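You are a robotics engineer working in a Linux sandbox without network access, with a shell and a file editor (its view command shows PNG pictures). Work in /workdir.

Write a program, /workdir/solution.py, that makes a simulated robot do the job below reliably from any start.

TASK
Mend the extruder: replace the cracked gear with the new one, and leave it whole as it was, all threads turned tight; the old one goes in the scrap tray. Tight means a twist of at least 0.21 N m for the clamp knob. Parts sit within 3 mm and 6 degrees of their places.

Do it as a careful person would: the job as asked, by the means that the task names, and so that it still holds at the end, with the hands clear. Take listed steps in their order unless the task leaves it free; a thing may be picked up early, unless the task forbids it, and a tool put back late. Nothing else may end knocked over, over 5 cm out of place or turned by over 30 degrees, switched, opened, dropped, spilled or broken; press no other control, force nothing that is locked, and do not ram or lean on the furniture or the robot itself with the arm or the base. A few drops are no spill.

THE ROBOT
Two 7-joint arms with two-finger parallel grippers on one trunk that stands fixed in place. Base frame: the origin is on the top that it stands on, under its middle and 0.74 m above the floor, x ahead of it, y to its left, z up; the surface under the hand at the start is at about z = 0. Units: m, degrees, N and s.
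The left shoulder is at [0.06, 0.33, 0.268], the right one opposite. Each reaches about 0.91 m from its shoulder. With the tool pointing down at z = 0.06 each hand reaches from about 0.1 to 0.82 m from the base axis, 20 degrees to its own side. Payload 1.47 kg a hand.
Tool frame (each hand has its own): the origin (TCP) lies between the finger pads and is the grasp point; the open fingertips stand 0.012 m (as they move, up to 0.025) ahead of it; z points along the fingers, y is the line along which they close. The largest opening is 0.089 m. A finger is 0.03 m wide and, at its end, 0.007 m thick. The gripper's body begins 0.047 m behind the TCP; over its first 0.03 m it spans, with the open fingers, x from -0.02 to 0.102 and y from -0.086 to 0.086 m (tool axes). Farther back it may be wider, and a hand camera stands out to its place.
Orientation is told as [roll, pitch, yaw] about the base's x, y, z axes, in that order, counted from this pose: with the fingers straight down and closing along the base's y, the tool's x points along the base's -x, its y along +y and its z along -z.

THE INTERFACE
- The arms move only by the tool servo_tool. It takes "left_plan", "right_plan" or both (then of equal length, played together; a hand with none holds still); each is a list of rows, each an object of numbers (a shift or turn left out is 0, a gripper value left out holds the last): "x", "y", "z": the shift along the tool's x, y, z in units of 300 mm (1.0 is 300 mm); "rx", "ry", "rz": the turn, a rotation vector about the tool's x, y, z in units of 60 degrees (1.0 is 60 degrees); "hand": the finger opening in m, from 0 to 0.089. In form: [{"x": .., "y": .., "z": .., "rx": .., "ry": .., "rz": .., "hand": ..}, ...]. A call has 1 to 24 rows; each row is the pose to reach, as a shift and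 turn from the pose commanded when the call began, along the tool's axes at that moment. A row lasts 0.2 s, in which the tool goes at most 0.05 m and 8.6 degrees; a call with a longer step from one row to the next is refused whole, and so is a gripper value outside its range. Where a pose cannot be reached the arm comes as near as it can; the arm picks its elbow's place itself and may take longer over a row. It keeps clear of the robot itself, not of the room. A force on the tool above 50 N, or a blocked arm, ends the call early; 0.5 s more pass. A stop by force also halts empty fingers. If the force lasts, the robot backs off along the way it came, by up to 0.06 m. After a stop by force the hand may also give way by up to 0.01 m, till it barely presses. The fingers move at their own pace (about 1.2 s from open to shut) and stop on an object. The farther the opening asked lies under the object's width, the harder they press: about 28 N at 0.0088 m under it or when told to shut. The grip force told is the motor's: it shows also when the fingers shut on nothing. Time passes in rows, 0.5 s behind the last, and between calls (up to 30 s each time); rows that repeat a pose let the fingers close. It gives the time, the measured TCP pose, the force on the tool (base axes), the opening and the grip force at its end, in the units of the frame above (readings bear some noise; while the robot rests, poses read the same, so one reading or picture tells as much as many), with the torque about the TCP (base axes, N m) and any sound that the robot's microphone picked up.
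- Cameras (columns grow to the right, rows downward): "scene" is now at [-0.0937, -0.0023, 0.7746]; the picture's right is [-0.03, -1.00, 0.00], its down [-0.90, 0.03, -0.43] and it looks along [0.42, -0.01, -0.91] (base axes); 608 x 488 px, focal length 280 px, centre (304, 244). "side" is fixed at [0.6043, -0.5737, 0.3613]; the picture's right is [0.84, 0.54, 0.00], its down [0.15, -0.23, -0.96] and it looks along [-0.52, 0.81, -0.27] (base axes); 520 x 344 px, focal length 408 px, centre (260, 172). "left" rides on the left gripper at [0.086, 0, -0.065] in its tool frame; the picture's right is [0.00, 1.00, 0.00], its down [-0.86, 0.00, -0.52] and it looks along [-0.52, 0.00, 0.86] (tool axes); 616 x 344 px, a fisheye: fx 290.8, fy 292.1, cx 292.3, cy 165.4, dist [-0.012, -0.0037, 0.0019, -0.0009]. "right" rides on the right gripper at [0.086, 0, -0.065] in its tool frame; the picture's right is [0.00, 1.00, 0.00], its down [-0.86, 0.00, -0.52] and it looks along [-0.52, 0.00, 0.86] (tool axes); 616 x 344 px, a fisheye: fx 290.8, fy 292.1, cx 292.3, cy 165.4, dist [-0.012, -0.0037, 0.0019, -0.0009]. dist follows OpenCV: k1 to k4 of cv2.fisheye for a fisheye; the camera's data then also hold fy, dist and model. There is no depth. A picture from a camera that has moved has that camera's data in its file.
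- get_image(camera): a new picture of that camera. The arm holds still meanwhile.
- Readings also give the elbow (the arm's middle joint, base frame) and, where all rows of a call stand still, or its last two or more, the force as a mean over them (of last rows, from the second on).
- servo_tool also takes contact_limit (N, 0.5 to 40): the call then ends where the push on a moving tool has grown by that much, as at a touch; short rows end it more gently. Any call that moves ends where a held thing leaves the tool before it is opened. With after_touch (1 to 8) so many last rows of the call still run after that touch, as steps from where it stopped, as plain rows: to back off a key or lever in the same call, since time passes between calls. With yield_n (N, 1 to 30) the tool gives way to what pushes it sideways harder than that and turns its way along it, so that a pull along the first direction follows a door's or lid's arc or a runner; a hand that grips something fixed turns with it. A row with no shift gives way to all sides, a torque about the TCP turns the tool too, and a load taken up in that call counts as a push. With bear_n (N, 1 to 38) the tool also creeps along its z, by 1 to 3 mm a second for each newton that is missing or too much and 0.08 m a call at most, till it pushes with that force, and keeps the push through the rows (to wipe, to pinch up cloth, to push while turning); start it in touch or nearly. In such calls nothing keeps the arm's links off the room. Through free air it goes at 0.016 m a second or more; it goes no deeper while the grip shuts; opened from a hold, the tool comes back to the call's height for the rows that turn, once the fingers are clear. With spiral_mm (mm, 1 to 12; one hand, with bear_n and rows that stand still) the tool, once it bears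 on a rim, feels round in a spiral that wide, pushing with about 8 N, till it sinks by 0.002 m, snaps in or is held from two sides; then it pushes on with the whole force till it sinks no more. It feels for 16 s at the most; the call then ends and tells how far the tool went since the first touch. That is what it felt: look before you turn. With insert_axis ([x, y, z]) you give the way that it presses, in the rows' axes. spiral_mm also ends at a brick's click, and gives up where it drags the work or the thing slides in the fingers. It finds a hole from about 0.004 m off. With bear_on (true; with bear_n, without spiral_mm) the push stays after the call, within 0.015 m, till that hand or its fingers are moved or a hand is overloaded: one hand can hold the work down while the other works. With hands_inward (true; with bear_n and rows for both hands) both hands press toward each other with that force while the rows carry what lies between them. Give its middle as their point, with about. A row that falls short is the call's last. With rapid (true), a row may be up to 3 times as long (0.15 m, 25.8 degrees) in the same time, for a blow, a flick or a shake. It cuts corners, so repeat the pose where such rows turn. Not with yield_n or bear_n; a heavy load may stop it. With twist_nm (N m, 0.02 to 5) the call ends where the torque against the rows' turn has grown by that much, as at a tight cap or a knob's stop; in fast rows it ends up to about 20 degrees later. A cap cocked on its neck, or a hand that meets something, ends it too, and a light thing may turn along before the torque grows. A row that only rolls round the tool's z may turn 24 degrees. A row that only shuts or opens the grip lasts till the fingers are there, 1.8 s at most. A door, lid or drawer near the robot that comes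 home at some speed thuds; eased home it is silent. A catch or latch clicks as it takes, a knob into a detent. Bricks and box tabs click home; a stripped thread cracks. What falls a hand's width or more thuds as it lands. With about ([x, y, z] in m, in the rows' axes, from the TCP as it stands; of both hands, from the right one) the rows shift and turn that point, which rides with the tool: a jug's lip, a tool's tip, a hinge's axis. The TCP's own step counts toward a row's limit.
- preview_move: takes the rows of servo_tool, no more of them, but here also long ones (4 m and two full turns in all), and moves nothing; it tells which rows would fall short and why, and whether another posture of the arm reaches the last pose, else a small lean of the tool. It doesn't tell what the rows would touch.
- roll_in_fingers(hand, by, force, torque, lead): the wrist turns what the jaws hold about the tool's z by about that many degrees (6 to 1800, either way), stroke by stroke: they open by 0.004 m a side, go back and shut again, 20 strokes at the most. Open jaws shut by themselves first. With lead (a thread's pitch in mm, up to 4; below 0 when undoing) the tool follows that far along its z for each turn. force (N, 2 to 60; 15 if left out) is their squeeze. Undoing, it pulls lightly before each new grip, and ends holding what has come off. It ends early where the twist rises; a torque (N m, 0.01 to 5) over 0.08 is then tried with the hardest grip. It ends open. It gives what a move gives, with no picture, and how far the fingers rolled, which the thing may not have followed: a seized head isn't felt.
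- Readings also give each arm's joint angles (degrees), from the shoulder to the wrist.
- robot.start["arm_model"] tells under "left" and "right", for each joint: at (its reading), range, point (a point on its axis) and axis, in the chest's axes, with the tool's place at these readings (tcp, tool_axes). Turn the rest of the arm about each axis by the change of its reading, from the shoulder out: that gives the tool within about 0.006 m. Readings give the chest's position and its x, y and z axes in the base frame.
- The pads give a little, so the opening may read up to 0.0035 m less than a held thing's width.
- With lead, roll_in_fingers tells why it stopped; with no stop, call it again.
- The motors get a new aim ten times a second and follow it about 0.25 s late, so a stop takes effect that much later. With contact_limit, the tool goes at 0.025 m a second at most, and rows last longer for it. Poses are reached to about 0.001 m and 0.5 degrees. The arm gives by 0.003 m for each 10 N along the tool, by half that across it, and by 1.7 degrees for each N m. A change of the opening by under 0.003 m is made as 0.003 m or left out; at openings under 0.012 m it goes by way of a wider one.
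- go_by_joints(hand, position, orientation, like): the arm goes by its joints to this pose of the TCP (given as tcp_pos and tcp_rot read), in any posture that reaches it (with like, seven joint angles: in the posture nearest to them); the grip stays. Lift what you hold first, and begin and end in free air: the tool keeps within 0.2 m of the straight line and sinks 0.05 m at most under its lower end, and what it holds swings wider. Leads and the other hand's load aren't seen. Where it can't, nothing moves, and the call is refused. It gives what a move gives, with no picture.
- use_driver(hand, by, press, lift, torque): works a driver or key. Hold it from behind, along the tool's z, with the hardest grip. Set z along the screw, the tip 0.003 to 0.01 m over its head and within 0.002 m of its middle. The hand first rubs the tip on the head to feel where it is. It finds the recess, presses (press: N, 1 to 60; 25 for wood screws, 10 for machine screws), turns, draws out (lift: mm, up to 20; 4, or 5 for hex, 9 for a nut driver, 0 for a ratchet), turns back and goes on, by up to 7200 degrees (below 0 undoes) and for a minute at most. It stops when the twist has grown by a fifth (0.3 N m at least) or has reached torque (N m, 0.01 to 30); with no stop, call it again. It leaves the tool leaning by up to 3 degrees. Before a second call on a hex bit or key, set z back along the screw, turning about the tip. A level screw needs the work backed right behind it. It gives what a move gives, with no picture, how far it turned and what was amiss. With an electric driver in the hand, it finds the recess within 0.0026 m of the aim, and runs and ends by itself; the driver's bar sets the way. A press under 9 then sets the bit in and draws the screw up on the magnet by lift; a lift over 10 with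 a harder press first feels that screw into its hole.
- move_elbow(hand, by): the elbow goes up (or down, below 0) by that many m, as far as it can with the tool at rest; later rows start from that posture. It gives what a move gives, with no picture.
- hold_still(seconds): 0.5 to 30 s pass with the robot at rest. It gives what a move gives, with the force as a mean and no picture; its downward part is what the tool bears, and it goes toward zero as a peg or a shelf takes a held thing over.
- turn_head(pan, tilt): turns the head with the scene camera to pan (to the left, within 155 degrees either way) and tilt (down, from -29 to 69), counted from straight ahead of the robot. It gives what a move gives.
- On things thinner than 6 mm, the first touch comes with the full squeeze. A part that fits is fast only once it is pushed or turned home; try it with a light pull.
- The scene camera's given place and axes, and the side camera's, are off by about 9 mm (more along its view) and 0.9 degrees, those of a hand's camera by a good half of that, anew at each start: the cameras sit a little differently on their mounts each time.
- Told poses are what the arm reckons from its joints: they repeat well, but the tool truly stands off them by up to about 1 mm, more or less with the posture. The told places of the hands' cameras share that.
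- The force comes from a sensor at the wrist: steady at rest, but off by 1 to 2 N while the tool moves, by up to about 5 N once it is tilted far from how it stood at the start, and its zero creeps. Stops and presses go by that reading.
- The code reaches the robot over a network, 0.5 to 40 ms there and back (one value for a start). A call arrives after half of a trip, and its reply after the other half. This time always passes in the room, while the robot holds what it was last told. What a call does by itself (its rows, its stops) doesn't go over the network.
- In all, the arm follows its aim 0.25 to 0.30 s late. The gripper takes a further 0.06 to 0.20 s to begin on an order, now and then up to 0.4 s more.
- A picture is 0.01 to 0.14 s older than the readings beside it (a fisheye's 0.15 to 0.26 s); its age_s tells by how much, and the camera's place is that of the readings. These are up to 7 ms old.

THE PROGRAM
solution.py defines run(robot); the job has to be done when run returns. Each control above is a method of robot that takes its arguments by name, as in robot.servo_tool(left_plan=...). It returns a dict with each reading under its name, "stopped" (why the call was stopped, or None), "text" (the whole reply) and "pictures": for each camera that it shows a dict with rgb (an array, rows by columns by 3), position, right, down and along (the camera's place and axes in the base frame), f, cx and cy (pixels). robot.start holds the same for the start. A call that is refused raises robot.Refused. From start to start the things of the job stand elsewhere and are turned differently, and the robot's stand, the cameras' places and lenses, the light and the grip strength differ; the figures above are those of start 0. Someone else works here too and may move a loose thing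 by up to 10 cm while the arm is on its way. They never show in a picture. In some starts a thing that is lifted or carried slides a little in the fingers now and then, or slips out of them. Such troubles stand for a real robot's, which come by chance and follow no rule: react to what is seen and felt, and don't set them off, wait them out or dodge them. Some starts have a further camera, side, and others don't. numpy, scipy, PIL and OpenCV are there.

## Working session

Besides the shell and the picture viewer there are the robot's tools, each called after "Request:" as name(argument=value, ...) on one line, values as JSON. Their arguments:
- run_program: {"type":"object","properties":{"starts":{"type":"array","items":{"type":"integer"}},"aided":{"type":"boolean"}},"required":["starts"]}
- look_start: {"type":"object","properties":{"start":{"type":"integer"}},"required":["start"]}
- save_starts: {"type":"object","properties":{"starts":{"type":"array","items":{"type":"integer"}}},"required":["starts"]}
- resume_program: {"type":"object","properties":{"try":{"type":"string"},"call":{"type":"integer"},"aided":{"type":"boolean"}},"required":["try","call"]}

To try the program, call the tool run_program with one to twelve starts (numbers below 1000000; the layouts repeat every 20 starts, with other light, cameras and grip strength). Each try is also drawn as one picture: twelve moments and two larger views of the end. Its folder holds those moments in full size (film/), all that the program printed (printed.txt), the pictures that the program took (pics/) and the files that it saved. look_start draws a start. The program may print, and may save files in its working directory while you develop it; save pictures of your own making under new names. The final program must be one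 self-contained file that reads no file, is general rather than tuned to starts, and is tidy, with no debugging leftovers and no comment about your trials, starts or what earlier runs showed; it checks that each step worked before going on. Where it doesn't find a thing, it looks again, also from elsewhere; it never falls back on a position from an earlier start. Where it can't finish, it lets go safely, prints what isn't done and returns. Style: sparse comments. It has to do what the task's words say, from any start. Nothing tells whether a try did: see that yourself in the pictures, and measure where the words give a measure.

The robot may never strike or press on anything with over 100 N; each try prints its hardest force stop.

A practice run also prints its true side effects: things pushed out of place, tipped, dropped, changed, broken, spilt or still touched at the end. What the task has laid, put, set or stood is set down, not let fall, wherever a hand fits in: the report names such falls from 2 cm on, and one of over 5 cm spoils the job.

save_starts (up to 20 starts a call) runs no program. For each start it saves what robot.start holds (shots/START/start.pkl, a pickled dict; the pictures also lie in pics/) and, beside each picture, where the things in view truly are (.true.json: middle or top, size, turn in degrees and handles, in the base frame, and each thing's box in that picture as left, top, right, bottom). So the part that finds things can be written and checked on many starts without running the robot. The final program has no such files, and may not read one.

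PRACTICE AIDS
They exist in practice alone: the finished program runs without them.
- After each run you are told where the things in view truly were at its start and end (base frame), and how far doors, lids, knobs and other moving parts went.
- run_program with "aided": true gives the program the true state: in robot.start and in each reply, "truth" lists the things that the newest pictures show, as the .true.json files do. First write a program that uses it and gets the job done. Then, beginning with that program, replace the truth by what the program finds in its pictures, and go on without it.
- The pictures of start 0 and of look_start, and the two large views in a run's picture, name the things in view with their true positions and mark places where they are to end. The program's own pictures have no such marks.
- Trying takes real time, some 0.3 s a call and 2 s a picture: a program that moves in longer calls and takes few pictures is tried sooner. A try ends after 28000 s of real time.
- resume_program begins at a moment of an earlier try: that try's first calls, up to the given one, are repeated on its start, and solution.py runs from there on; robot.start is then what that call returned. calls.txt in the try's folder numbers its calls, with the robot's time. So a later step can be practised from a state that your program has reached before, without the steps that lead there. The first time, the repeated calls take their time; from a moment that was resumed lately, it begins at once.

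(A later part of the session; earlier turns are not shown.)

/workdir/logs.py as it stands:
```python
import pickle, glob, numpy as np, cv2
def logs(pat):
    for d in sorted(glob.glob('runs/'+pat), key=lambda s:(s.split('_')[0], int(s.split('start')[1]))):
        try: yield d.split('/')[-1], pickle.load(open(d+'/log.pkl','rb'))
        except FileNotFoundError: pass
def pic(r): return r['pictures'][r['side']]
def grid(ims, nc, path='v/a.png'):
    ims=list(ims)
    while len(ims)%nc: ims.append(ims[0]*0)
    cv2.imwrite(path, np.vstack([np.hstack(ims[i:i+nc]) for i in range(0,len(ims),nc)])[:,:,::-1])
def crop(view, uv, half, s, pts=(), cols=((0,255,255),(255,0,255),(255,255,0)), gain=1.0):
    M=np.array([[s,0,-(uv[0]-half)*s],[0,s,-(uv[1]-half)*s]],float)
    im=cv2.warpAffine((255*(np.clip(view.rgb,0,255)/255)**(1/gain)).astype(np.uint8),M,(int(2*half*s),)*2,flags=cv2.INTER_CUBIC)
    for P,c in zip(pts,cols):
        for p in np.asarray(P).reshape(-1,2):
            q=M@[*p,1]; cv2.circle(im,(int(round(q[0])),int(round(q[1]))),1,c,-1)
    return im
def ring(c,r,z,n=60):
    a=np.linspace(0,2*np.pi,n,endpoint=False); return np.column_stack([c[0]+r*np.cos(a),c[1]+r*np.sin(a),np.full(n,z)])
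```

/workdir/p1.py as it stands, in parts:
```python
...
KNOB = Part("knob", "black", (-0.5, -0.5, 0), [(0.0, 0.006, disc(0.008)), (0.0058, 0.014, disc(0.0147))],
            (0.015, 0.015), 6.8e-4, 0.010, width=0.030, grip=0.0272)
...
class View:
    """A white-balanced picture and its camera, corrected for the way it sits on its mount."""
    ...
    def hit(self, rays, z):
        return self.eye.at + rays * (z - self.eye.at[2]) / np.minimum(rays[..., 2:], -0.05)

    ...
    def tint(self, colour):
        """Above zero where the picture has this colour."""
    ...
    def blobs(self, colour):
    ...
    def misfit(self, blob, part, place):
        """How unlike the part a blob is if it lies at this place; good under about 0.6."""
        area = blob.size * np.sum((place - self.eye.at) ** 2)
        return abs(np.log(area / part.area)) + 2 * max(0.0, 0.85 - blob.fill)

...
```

Request:
run_program(starts=[14,18,5,4,8,10,11,15], aided=true)

```text
start 14: the program ran to its end; ended at 842 s after 598 calls; force stops 0; side effects: none; picture: runs/026_start14/film.png
truly, at the start (base frame, m): new gear middle [0.267, -0.219, 0.012], turned -50.0 degrees; gear guard middle [0.32, -0.061, 0.088], turned -90.0 degrees; clamp knob middle [0.32, -0.082, 0.099], turned -90.0 degrees; cracked gear middle [0.32, -0.082, 0.072], turned -82.0 degrees; scrap top [0.33, 0.13, 0.004], turned -90.0 degrees; scrap tray middle [0.33, 0.13, 0.014], turned -90.0 degrees; wireless module middle [0.375, -0.41, 0.007], turned -84.0 degrees; stepper driver middle [0.31, -0.415, 0.012], turned 90.0 degrees; stepper driver middle [0.37, -0.475, 0.012], turned -78.0 degrees; stepper driver middle [0.25, -0.415, 0.012], turned 0.0 degrees; stepper driver middle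 [0.31, -0.475, 0.012], turned -98.0 degrees
truly, at the end (base frame, m): 
Trying again: the guard left the fingers
Trying again: the knob is no longer where it was
The extruder is mended.

start 18: the program ran to its end; ended at 865 s after 625 calls; force stops 0; side effects: none; picture: runs/026_start18/film.png
truly, at the start (base frame, m): new gear middle [0.391, -0.209, 0.012], turned 69.0 degrees; gear guard middle [0.32, -0.061, 0.088], turned -90.0 degrees; clamp knob middle [0.32, -0.082, 0.099], turned -90.0 degrees; cracked gear middle [0.32, -0.082, 0.072], turned -82.0 degrees; scrap top [0.33, 0.13, 0.004], turned -90.0 degrees; scrap tray middle [0.33, 0.13, 0.014], turned -90.0 degrees; stepper driver middle [0.31, -0.415, 0.012], turned 90.0 degrees; wireless module middle [0.375, -0.41, 0.007], turned -84.0 degrees; stepper driver middle [0.25, -0.415, 0.012], turned 0.0 degrees
truly, at the end (base frame, m): new gear middle [0.434, 0.002, 0.012], turned -53.0 degrees; gear guard middle [0.459, -0.143, 0.004], turned 4.0 degrees; clamp knob middle [0.373, -0.256, 0.007], turned 35.0 degrees; cracked gear middle [0.32, -0.082, 0.072], turned -82.0 degrees; scrap top [0.33, 0.13, 0.004], turned -90.0 degrees; wireless module middle [0.375, -0.41, 0.007], turned -84.0 degrees; stepper driver middle [0.31, -0.415, 0.012], turned 90.0 degrees; stepper driver middle [0.25, -0.415, 0.012], turned 0.0 degrees; stepper driver middle [0.37, -0.475, 0.012], turned -78.0 degrees; stepper driver middle [0.31, -0.475, 0.012], turned -98.0 degrees; stepper driver middle [0.25, -0.475, 0.012], turned -90.0 degrees; scrap tray middle [0.33, 0.13, 0.014], turned -90.0 degrees
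Trying again: the guard left the fingers
Trying again: the guard left the fingers
The extruder is mended.

start 5: the program ran to its end; ended at 486 s after 341 calls; force stops 0; side effects: none; picture: runs/026_start5/film.png
truly, at the start (base frame, m): new gear middle [0.263, -0.199, 0.012], turned -127.0 degrees; gear guard middle [0.27, 0.039, 0.088], turned -90.0 degrees; clamp knob middle [0.27, 0.018, 0.099], turned -90.0 degrees; cracked gear middle [0.27, 0.018, 0.072], turned -82.0 degrees; scrap top [0.28, 0.23, 0.004], turned -90.0 degrees; scrap tray middle [0.28, 0.23, 0.014], turned -90.0 degrees; wireless module middle [0.325, -0.31, 0.007], turned -84.0 degrees; stepper driver middle [0.26, -0.315, 0.012], turned 90.0 degrees; stepper driver middle [0.32, -0.375, 0.012], turned -78.0 degrees; stepper driver middle [0.2, -0.315, 0.012], turned 0.0 degrees; stepper driver middle [0.26, -0.375, 0.012], turned -98.0 degrees
truly, at the end (base frame, m): new gear middle [0.271, -0.122, 0.012], turned -127.0 degrees; gear guard middle [0.332, 0.043, 0.008], turned -69.0 degrees; clamp knob middle [0.401, 0.039, 0.007], turned 31.0 degrees; cracked gear middle [0.27, 0.018, 0.072], turned -82.0 degrees; scrap top [0.28, 0.23, 0.004], turned -90.0 degrees; scrap tray middle [0.28, 0.23, 0.014], turned -90.0 degrees; wireless module middle [0.325, -0.31, 0.007], turned -84.0 degrees; stepper driver middle [0.26, -0.315, 0.012], turned 90.0 degrees; stepper driver middle [0.2, -0.315, 0.012], turned 0.0 degrees
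Trying again: the guard left the fingers
Trying again: the guard left the fingers
Trying again: something is in the way to the guard
Trying again: something is in the way to the guard
Trying again: something is in the way to the guard
Trying again: something is in the way to the guard
Trying again: something is in the way to the guard
Trying again: something is in the way to the guard
Trying again: something is in the way to the guard
Trying again: something is in the way to the guard
Stopped: something is in the way to the guard. Not done: x; x; x; x; x; x; x; x; x; x; x; x; x; x; x; x; x; x; x; x.

start 4: the program ran to its end; ended at 201 s after 145 calls; force stops 0; side effects: none; picture: runs/026_start4/film.png
truly, at the start (base frame, m): new gear middle [0.389, -0.047, 0.012], turned 151.0 degrees; gear guard middle [0.32, 0.089, 0.088], turned -90.0 degrees; clamp knob middle [0.32, 0.068, 0.099], turned -90.0 degrees; cracked gear middle [0.32, 0.068, 0.072], turned -82.0 degrees; scrap top [0.33, 0.28, 0.004], turned -90.0 degrees; scrap tray middle [0.33, 0.28, 0.014], turned -90.0 degrees; wireless module middle [0.375, -0.26, 0.007], turned -84.0 degrees; stepper driver middle [0.31, -0.265, 0.012], turned 90.0 degrees; stepper driver middle [0.37, -0.325, 0.012], turned -78.0 degrees; stepper driver middle [0.31, -0.325, 0.012], turned -98.0 degrees; stepper driver middle [0.25, -0.265, 0.012], turned 0.0 degrees; stepper driver middle [0.25, -0.325, 0.012], turned -90.0 degrees
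truly, at the end (base frame, m): new gear middle [0.389, -0.047, 0.012], turned 151.0 degrees; gear guard middle [0.32, 0.089, 0.088], turned -90.0 degrees; clamp knob middle [0.32, 0.068, 0.099], turned -90.0 degrees; cracked gear middle [0.32, 0.068, 0.072], turned -82.0 degrees; scrap top [0.33, 0.28, 0.004], turned -90.0 degrees; scrap tray middle [0.33, 0.28, 0.014], turned -90.0 degrees; wireless module middle [0.375, -0.26, 0.007], turned -84.0 degrees; stepper driver middle [0.31, -0.265, 0.012], turned 90.0 degrees; stepper driver middle [0.25, -0.265, 0.012], turned 0.0 degrees; stepper driver middle [0.31, -0.325, 0.012], turned -98.0 degrees; stepper driver middle [0.37, -0.325, 0.012], turned -78.0 degrees
Trying again: the knob is not in every picture
Trying again: the extruder's outline did not fit
Trying again: the knob is not in every picture
Trying again: the extruder's outline did not fit
Trying again: the knob is not in every picture
Trying again: the knob is not in every picture
Trying again: the extruder's outline did not fit
Trying again: the knob is not in every picture
Stopped: the knob is not in every picture. Not done: a; b; c; x; x; x; x; x; x; x; x; x; x; x; x; x; x; x; x; x; x; x; x; x.

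start 8: the program ran to its end; ended at 821 s after 611 calls; force stops 0; side effects: none; picture: runs/026_start8/film.png
truly, at the start (base frame, m): new gear middle [0.424, -0.035, 0.012], turned -65.0 degrees; gear guard middle [0.32, 0.039, 0.088], turned -90.0 degrees; clamp knob middle [0.32, 0.018, 0.099], turned -90.0 degrees; cracked gear middle [0.32, 0.018, 0.072], turned -82.0 degrees; scrap top [0.33, 0.23, 0.004], turned -90.0 degrees; scrap tray middle [0.33, 0.23, 0.014], turned -90.0 degrees; wireless module middle [0.375, -0.31, 0.007], turned -84.0 degrees; stepper driver middle [0.31, -0.315, 0.012], turned 90.0 degrees; stepper driver middle [0.25, -0.315, 0.012], turned 0.0 degrees; stepper driver middle [0.37, -0.375, 0.012], turned -78.0 degrees; stepper driver middle [0.31, -0.375, 0.012], turned -98.0 degrees
truly, at the end (base frame, m): new gear middle [0.436, 0.019, 0.012], turned 150.0 degrees; gear guard middle [0.4, -0.1, 0.004], turned -25.0 degrees; clamp knob middle [0.463, 0.18, 0.007], turned 44.0 degrees; cracked gear middle [0.32, 0.018, 0.072], turned -82.0 degrees; scrap top [0.33, 0.23, 0.004], turned -90.0 degrees; scrap tray middle [0.33, 0.23, 0.014], turned -90.0 degrees; wireless module middle [0.375, -0.31, 0.007], turned -84.0 degrees; stepper driver middle [0.31, -0.315, 0.012], turned 90.0 degrees; stepper driver middle [0.25, -0.315, 0.012], turned 0.0 degrees; stepper driver middle [0.37, -0.375, 0.012], turned -78.0 degrees; stepper driver middle [0.31, -0.375, 0.012], turned -98.0 degrees
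Trying again: the guard is no longer where it was
Trying again: the guard left the fingers
Trying again: the new gear left the fingers
Trying again: the fingers did not close on the new gear
Trying again: the fingers did not close on the new gear
Trying again: the fingers did not close on the new gear
Trying again: the fingers did not close on the new gear
Trying again: the fingers did not close on the new gear
Trying again: the fingers did not close on the new gear
Trying again: the fingers did not close on the new gear
Stopped: the fingers did not close on the new gear. Not done: x; x; x; x; x; x; x; x; x.

start 10: the program ran to its end; ended at 700 s after 491 calls; force stops 0; side effects: ex guard is still touched; picture: runs/026_start10/film.png
truly, at the start (base frame, m): new gear middle [0.4, -0.147, 0.012], turned 127.0 degrees; gear guard middle [0.27, -0.061, 0.088], turned -90.0 degrees; clamp knob middle [0.27, -0.082, 0.099], turned -90.0 degrees; cracked gear middle [0.27, -0.082, 0.072], turned -82.0 degrees; scrap top [0.28, 0.13, 0.004], turned -90.0 degrees; scrap tray middle [0.28, 0.13, 0.014], turned -90.0 degrees; wireless module middle [0.325, -0.41, 0.007], turned -84.0 degrees; stepper driver middle [0.26, -0.415, 0.012], turned 90.0 degrees; stepper driver middle [0.2, -0.415, 0.012], turned 0.0 degrees; stepper driver middle [0.32, -0.475, 0.012], turned -78.0 degrees; stepper driver middle [0.26, -0.475, 0.012], turned -98.0 degrees; stepper driver middle [0.2, -0.475, 0.012], turned -90.0 degrees
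truly, at the end (base frame, m): new gear middle [0.378, -0.033, 0.012], turned 6.0 degrees; gear guard middle [0.443, -0.16, 0.121], turned 147.0 degrees; clamp knob middle [0.371, -0.235, 0.007], turned 10.0 degrees; cracked gear middle [0.27, -0.082, 0.072], turned -82.0 degrees; scrap top [0.28, 0.13, 0.004], turned -90.0 degrees; wireless module middle [0.325, -0.41, 0.007], turned -84.0 degrees; stepper driver middle [0.26, -0.415, 0.012], turned 90.0 degrees; scrap tray middle [0.28, 0.13, 0.014], turned -90.0 degrees; stepper driver middle [0.32, -0.475, 0.012], turned -78.0 degrees; stepper driver middle [0.2, -0.415, 0.012], turned 0.0 degrees; stepper driver middle [0.26, -0.475, 0.012], turned -98.0 degrees; stepper driver middle [0.2, -0.475, 0.012], turned -90.0 degrees
Stopped: there is no free place on the table. Not done: x; x; x; x; x.
The hand is not clear yet: there is no free place on the table
The hand is not clear yet: there is no free place on the table
The hand is not clear yet: there is no free place on the table

start 11: the program ran to its end; ended at 820 s after 568 calls; force stops 0; side effects: none; picture: runs/026_start11/film.png
truly, at the start (base frame, m): new gear middle [0.318, -0.102, 0.012], turned 43.0 degrees; gear guard middle [0.32, 0.089, 0.088], turned -90.0 degrees; clamp knob middle [0.32, 0.068, 0.099], turned -90.0 degrees; cracked gear middle [0.32, 0.068, 0.072], turned -82.0 degrees; scrap top [0.33, 0.28, 0.004], turned -90.0 degrees; scrap tray middle [0.33, 0.28, 0.014], turned -90.0 degrees; wireless module middle [0.375, -0.26, 0.007], turned -84.0 degrees; stepper driver middle [0.31, -0.265, 0.012], turned 90.0 degrees
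truly, at the end (base frame, m): new gear middle [0.459, 0.008, 0.012], turned 74.0 degrees; gear guard middle [0.194, 0.121, 0.004], turned -2.0 degrees; clamp knob middle [0.495, 0.189, 0.007], turned 4.0 degrees; cracked gear middle [0.32, 0.068, 0.072], turned -82.0 degrees; scrap top [0.33, 0.28, 0.004], turned -90.0 degrees; scrap tray middle [0.33, 0.28, 0.014], turned -90.0 degrees
The extruder is mended.

start 15: the program ran to its end; ended at 806 s after 569 calls; force stops 0; side effects: none; picture: runs/026_start15/film.png
truly, at the start (base frame, m): new gear middle [0.39, 0.06, 0.012], turned 98.0 degrees; gear guard middle [0.27, -0.011, 0.088], turned -90.0 degrees; clamp knob middle [0.27, -0.032, 0.099], turned -90.0 degrees; cracked gear middle [0.27, -0.032, 0.072], turned -82.0 degrees; scrap top [0.28, 0.18, 0.004], turned -90.0 degrees; scrap tray middle [0.28, 0.18, 0.014], turned -90.0 degrees; wireless module middle [0.325, -0.36, 0.007], turned -84.0 degrees
truly, at the end (base frame, m): new gear middle [0.384, -0.013, 0.012], turned -111.0 degrees; gear guard middle [0.352, -0.152, 0.004], turned -64.0 degrees; clamp knob middle [0.446, 0.088, 0.007], turned 31.0 degrees; cracked gear middle [0.27, -0.032, 0.072], turned -82.0 degrees; scrap top [0.28, 0.18, 0.004], turned -90.0 degrees; scrap tray middle [0.28, 0.18, 0.014], turned -90.0 degrees
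The extruder is mended.
```

```bash
cd /workdir; for s in 14 18 5 4 8 10 11 15; do echo == $s; grep -E "SLIDE|HITCH" runs/026_start$s/trace.txt | cut -c1-110 | awk '{ if ($3=="HITCH") print; else print }' | sed 's/tilt/t/; s/dyaw/y/' | python3 -c "
import sys,re
for l in sys.stdin:
    m=re.search(r'SLIDE (\S+) \[(.*?)\] t (\S+) y (\S+)',l)
    if not m: print(l.rstrip()); continue
    e=[float(x) for x in m[2].split()]
    if max(map(abs,e))>2.6 or float(m[3])>1.5 or abs(float(m[4]))>2 and m[1]!='knob': print(l.rstrip())
"; done
```

```text
== 14
146 208.0 HITCH the guard left the fingers ['carry', 'move', 'g', 'play', 'check_hold']
215 292.4 SLIDE guard [ 0.8 -0.5  0.4] t 176 y 0.0 0.0521 26.7
234 315.6 HITCH the knob is no longer where it was ['persist', '<lambda>', 'safe', 'cycle', 'pick']
286 377.8 SLIDE new_gear [-0.1 -0.7  7.5] t 0 y 0.6 0.0229 28.1
304 404.7 SLIDE guard [1.6 0.  1.8] t 180 y 0.2 0.0521 27.3
340 458.4 SLIDE new_gear [-2.   0.2  6.6] t 0 y 1.8 0.0229 28.3
358 483.9 SLIDE guard [1.8 0.1 2. ] t 180 y -0.9 0.0524 27.1
376 510.7 SLIDE knob [ -33.6 -117.2  117.6] t 0 y 1.0 0.0295 28.1
394 538.3 SLIDE new_gear [   7.1 -112.8  117.3] t 0 y 1.3 0.0229 28.1
412 565.0 SLIDE guard [ 0.6 -0.6  2.6] t 180 y -0.9 0.0524 27.7
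430 590.8 SLIDE knob [-53.7  63.4 117.7] t 0 y 1.1 0.0295 27.6
448 617.7 SLIDE new_gear [-20.1  62.  117.6] t 0 y 2.1 0.0229 28.3
466 643.5 SLIDE guard [ 0.6 -0.5  2.4] t 180 y -0.9 0.0524 28.0
484 668.8 SLIDE knob [ 41.7 114.6 117.5] t 0 y 0.8 0.0301 28.1
502 694.3 SLIDE new_gear [ -10.4 -205.1  116.8] t 0 y -0.7 0.0229 27.6
520 720.7 SLIDE guard [0.6 1.4 2.8] t 180 y -0.4 0.0521 26.9
556 776.9 SLIDE new_gear [-3.7 -0.1  6.2] t 0 y 3.8 0.0229 27.5
574 802.7 SLIDE guard [0.5 0.3 2.3] t 180 y -0.8 0.0524 27.1
592 829.9 SLIDE knob [-52.3 -43.  117.9] t 0 y 3.9 0.0295 27.6
== 18
184 241.5 SLIDE new_gear [1.1 0.6 0.5] t 0 y -2.2 0.0229 27.6
325 446.6 HITCH the guard left the fingers ['carry', 'move', 'g', 'play', 'check_hold']
413 564.0 HITCH the guard left the fingers ['carry', 'rise', 'g', 'play', 'check_hold']
565 776.6 SLIDE knob [ 3.6  0.4 -2.9] t 0 y 0.1 0.0296 28.2
619 853.6 SLIDE knob [ 3.  -0.5 -3. ] t 0 y -0.0 0.0296 28.0
== 5
144 200.3 HITCH the guard left the fingers ['feel', 'move', 'g', 'play', 'check_hold']
167 230.2 HITCH the guard left the fingers ['carry', 'rise', 'g', 'play', 'check_hold']
227 305.2 HITCH something is in the way to the guard ['persist', '<lambda>', 'safe', 'cycle', 'pick']
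243 331.1 HITCH something is in the way to the guard ['persist', '<lambda>', 'safe', 'cycle', 'pick']
259 356.4 HITCH something is in the way to the guard ['persist', '<lambda>', 'safe', 'cycle', 'pick']
275 381.8 HITCH something is in the way to the guard ['persist', '<lambda>', 'safe', 'cycle', 'pick']
291 407.0 HITCH something is in the way to the guard ['persist', '<lambda>', 'safe', 'cycle', 'pick']
307 432.4 HITCH something is in the way to the guard ['persist', '<lambda>', 'safe', 'cycle', 'pick']
323 457.8 HITCH something is in the way to the guard ['persist', '<lambda>', 'safe', 'cycle', 'pick']
339 483.1 HITCH something is in the way to the guard ['persist', '<lambda>', 'safe', 'cycle', 'pick']
== 4
 17  22.4 HITCH the knob is not in every picture ['find_extruder', 'measure_extruder', 'g', 'calibrate', 'roug
 35  47.1 HITCH the extruder's outline did not fit ['persist', 'find_extruder', 'measure_extruder', 'g', 'cali
 53  72.0 HITCH the knob is not in every picture ['find_extruder', 'measure_extruder', 'g', 'calibrate', 'roug
 71  96.7 HITCH the extruder's outline did not fit ['persist', 'find_extruder', 'measure_extruder', 'g', 'cali
 89 121.8 HITCH the knob is not in every picture ['find_extruder', 'measure_extruder', 'g', 'calibrate', 'roug
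107 146.5 HITCH the knob is not in every picture ['find_extruder', 'measure_extruder', 'g', 'calibrate', 'roug
125 171.3 HITCH the extruder's outline did not fit ['persist', 'find_extruder', 'measure_extruder', 'g', 'cali
143 198.0 HITCH the knob is not in every picture ['find_extruder', 'measure_extruder', 'g', 'calibrate', 'roug
== 8
266 362.9 HITCH the guard is no longer where it was ['persist', '<lambda>', 'safe', 'cycle', 'pick']
349 480.2 HITCH the guard left the fingers ['carry', 'rise', 'g', 'play', 'check_hold']
411 562.4 SLIDE new_gear [-3.1  0.4  5.9] t 0 y 1.2 0.0227 28.0
461 637.9 HITCH the new gear left the fingers ['carry', 'rise', 'g', 'play', 'check_hold']
482 663.3 HITCH the fingers did not close on the new gear ['safe', 'cycle', 'pick', 'g', 'grip']
503 688.4 HITCH the fingers did not close on the new gear ['safe', 'cycle', 'pick', 'g', 'grip']
524 713.8 HITCH the fingers did not close on the new gear ['safe', 'cycle', 'pick', 'g', 'grip']
545 739.0 HITCH the fingers did not close on the new gear ['safe', 'cycle', 'pick', 'g', 'grip']
566 764.9 HITCH the fingers did not close on the new gear ['safe', 'cycle', 'pick', 'g', 'grip']
587 790.8 HITCH the fingers did not close on the new gear ['safe', 'cycle', 'pick', 'g', 'grip']
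608 816.3 HITCH the fingers did not close on the new gear ['safe', 'cycle', 'pick', 'g', 'grip']
== 10
== 11
== 15
311 427.6 SLIDE new_gear [ 2.7  0.3 -2.3] t 0 y 0.9 0.0228 28.3
419 582.5 SLIDE new_gear [ 2.5 -0.1 -2.9] t 0 y 1.1 0.0228 28.4
473 660.0 SLIDE new_gear [ 2.9 -0.4 -2.4] t 0 y -0.2 0.0228 27.7
527 742.1 SLIDE new_gear [ 3.7 -0.5 -2.7] t 0 y -0.1 0.0228 28.0
```

```bash
cd /workdir && python3 - <<'EOF'
from p1 import *
from logs import *
L=dict(logs('026_start4'))['026_start4']
es=L[1:5]
ims=[]
for e in es:
    v=View(e['pic'])
    print(e['call'], [k for k in e['read'] if 'tcp_pos' in k], [(b.size*0.02, round(b.fill,2), round(v.misfit(b,KNOB,v.hit(b.ray,0.102)),2), v.hit(b.ray,0.102).round(3)) for b in v.blobs('black')])
    m=np.uint8(v.tint('black')>0)*255
    ims+= [e['pic']['rgb'], np.dstack([m]*3)]
grid(ims,2)
EOF
```

```text
8 ['right_tcp_pos'] [(np.float64(0.00012204314878577767), np.float64(0.96), np.float64(2.73), array([ 0.957, -1.008,  0.102])), (np.float64(0.00012900439839227617), np.float64(0.92), np.float64(0.38), array([ 0.481, -0.195,  0.102])), (np.float64(0.0019307770599467458), np.float64(0.85), np.float64(2.78), array([ 0.499, -0.085,  0.102])), (np.float64(0.002075045625827246), np.float64(0.84), np.float64(2.99), array([0.532, 0.253, 0.102])), (np.float64(0.000935546639683891), np.float64(0.76), np.float64(4.18), array([0.755, 0.803, 0.102])), (np.float64(0.0004803141338072971), np.float64(0.98), np.float64(0.01), array([0.322, 0.072, 0.102])), (np.float64(0.0006550655034305923), np.float64(0.88), np.float64(0.13), array([0.265, 0.08 , 0.102])), (np.float64(0.0007604640973669777), np.float64(0.77), np.float64(1.77), array([0.257, 0.343, 0.102])), (np.float64(6.365323369758694e-05), np.float64(0.96), np.float64(1.12), array([ 0.198, -0.121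,  0.102]))]
11 ['right_tcp_pos'] [(np.float64(0.0001457626912754474), np.float64(0.86), np.float64(2.24), array([-0.306, -0.464,  0.102])), (np.float64(6.72736830166735e-05), np.float64(0.91), np.float64(0.03), array([ 0.024, -0.102,  0.102])), (np.float64(0.0020788243118479615), np.float64(0.84), np.float64(2.39), array([ 0.528, -0.011,  0.102])), (np.float64(0.0009354236390907122), np.float64(0.76), np.float64(3.58), array([ 0.961, -0.103,  0.102])), (np.float64(0.0027879352350559587), np.float64(0.75), np.float64(2.48), array([0.291, 0.002, 0.102])), (np.float64(0.0006539989049981234), np.float64(0.75), np.float64(1.37), array([0.168, 0.056, 0.102])), (np.float64(0.00014462420489502322), np.float64(0.93), np.float64(1.76), array([0.347, 0.118, 0.102])), (np.float64(0.00020606522473830315), np.float64(0.9), np.float64(1.45), array([0.336, 0.135, 0.102])), (np.float64(0.0002298568705069188), np.float64(0.91), np.float64(1.4), array([0.362, 0.13 , 0.102])), (np.float64(2.2280686185469045e-05), np.float64(0.99), np.float64(3.77), array([0.338, 0.159, 0.102])), (np.float64(0.00016839128456684822), np.float64(0.93), np.float64(1.82), array([0.36 , 0.161, 0.102])), (np.float64(0.0007603656429302059), np.float64(0.77), np.float64(1.17), array([0.558, 0.202, 0.102])), (np.float64(6.365206599794046e-05), np.float64(0.96), np.float64(1.73), array([0.213, 0.184, 0.102]))]
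14 ['right_tcp_pos'] [(np.float64(0.0001220883140259224), np.float64(0.95), np.float64(2.53), array([-0.526,  0.853,  0.102])), (np.float64(0.0004747433849993471), np.float64(0.84), np.float64(1.16), array([0.164, 0.052, 0.102])), (np.float64(0.002616413755595522), np.float64(0.7), np.float64(3.14), array([0.153, 0.196, 0.102])), (np.float64(4.580164034192285e-05), np.float64(0.94), np.float64(1.25), array([0.208, 0.297, 0.102])), (np.float64(0.005527289355601523), np.float64(0.48), np.float64(4.74), array([ 0.26 , -0.16 ,  0.102])), (np.float64(1.272800033804111e-05), np.float64(0.98), np.float64(1.79), array([ 0.399, -0.255,  0.102])), (np.float64(0.00038671900266868233), np.float64(0.98), np.float64(0.05), array([0.323, 0.065, 0.102])), (np.float64(0.00024243433428002792), np.float64(0.88), np.float64(0.95), array([0.372, 0.114, 0.102])), (np.float64(1.7175394338242e-05), np.float64(0.96), np.float64(3.61), array([0.386, 0.106, 0.102])), (np.float64(0.00010737749992392678), np.float64(0.89), np.float64(1.8), array([0.372, 0.146, 0.102])), (np.float64(2.7879037313944962e-05), np.float64(0.94), np.float64(3.17), array([0.386, 0.121, 0.102])), (np.float64(0.0007603902583019317), np.float64(0.77), np.float64(1.56), array([ 0.489, -0.074,  0.102])), (np.float64(6.365123217268951e-05), np.float64(0.96), np.float64(1.3), array([0.395, 0.339, 0.102]))]
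17 ['right_tcp_pos'] [(np.float64(0.00012209754128683783), np.float64(0.95), np.float64(1.98), array([0.781, 0.797, 0.102])), (np.float64(0.0004673711481836713), np.float64(0.91), np.float64(1.2), array([0.092, 0.055, 0.102])), (np.float64(0.0019258339670816529), np.float64(0.85), np.float64(2.06), array([0.396, 0.212, 0.102])), (np.float64(0.0019446365034212851), np.float64(0.88), np.float64(2.18), array([0.183, 0.113, 0.102])), (np.float64(0.001955913601659947), np.float64(0.76), np.float64(3.47), array([-0.038,  0.031,  0.102])), (np.float64(0.0006693419356885905), np.float64(0.99), np.float64(0.05), array([0.318, 0.066, 0.102])), (np.float64(0.00017077743134098156), np.float64(0.89), np.float64(0.58), array([0.198, 0.005, 0.102])), (np.float64(9.077175853793649e-05), np.float64(0.93), np.float64(2.43), array([0.371, 0.042, 0.102])), (np.float64(0.00012691325092334155), np.float64(0.89), np.float64(2.1), array([0.36 , 0.037, 0.102])), (np.float64(2.171189662807324e-05), np.float64(0.98), np.float64(3.85), array([0.338, 0.006, 0.102])), (np.float64(0.0009451125896914772), np.float64(0.68), np.float64(1.49), array([ 0.216, -0.082,  0.102])), (np.float64(0.000659858457562061), np.float64(0.87), np.float64(0.54), array([ 0.36 , -0.   ,  0.102])), (np.float64(6.365817639682276e-05), np.float64(0.96), np.float64(1.83), array([0.524, 0.043, 0.102]))]
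```

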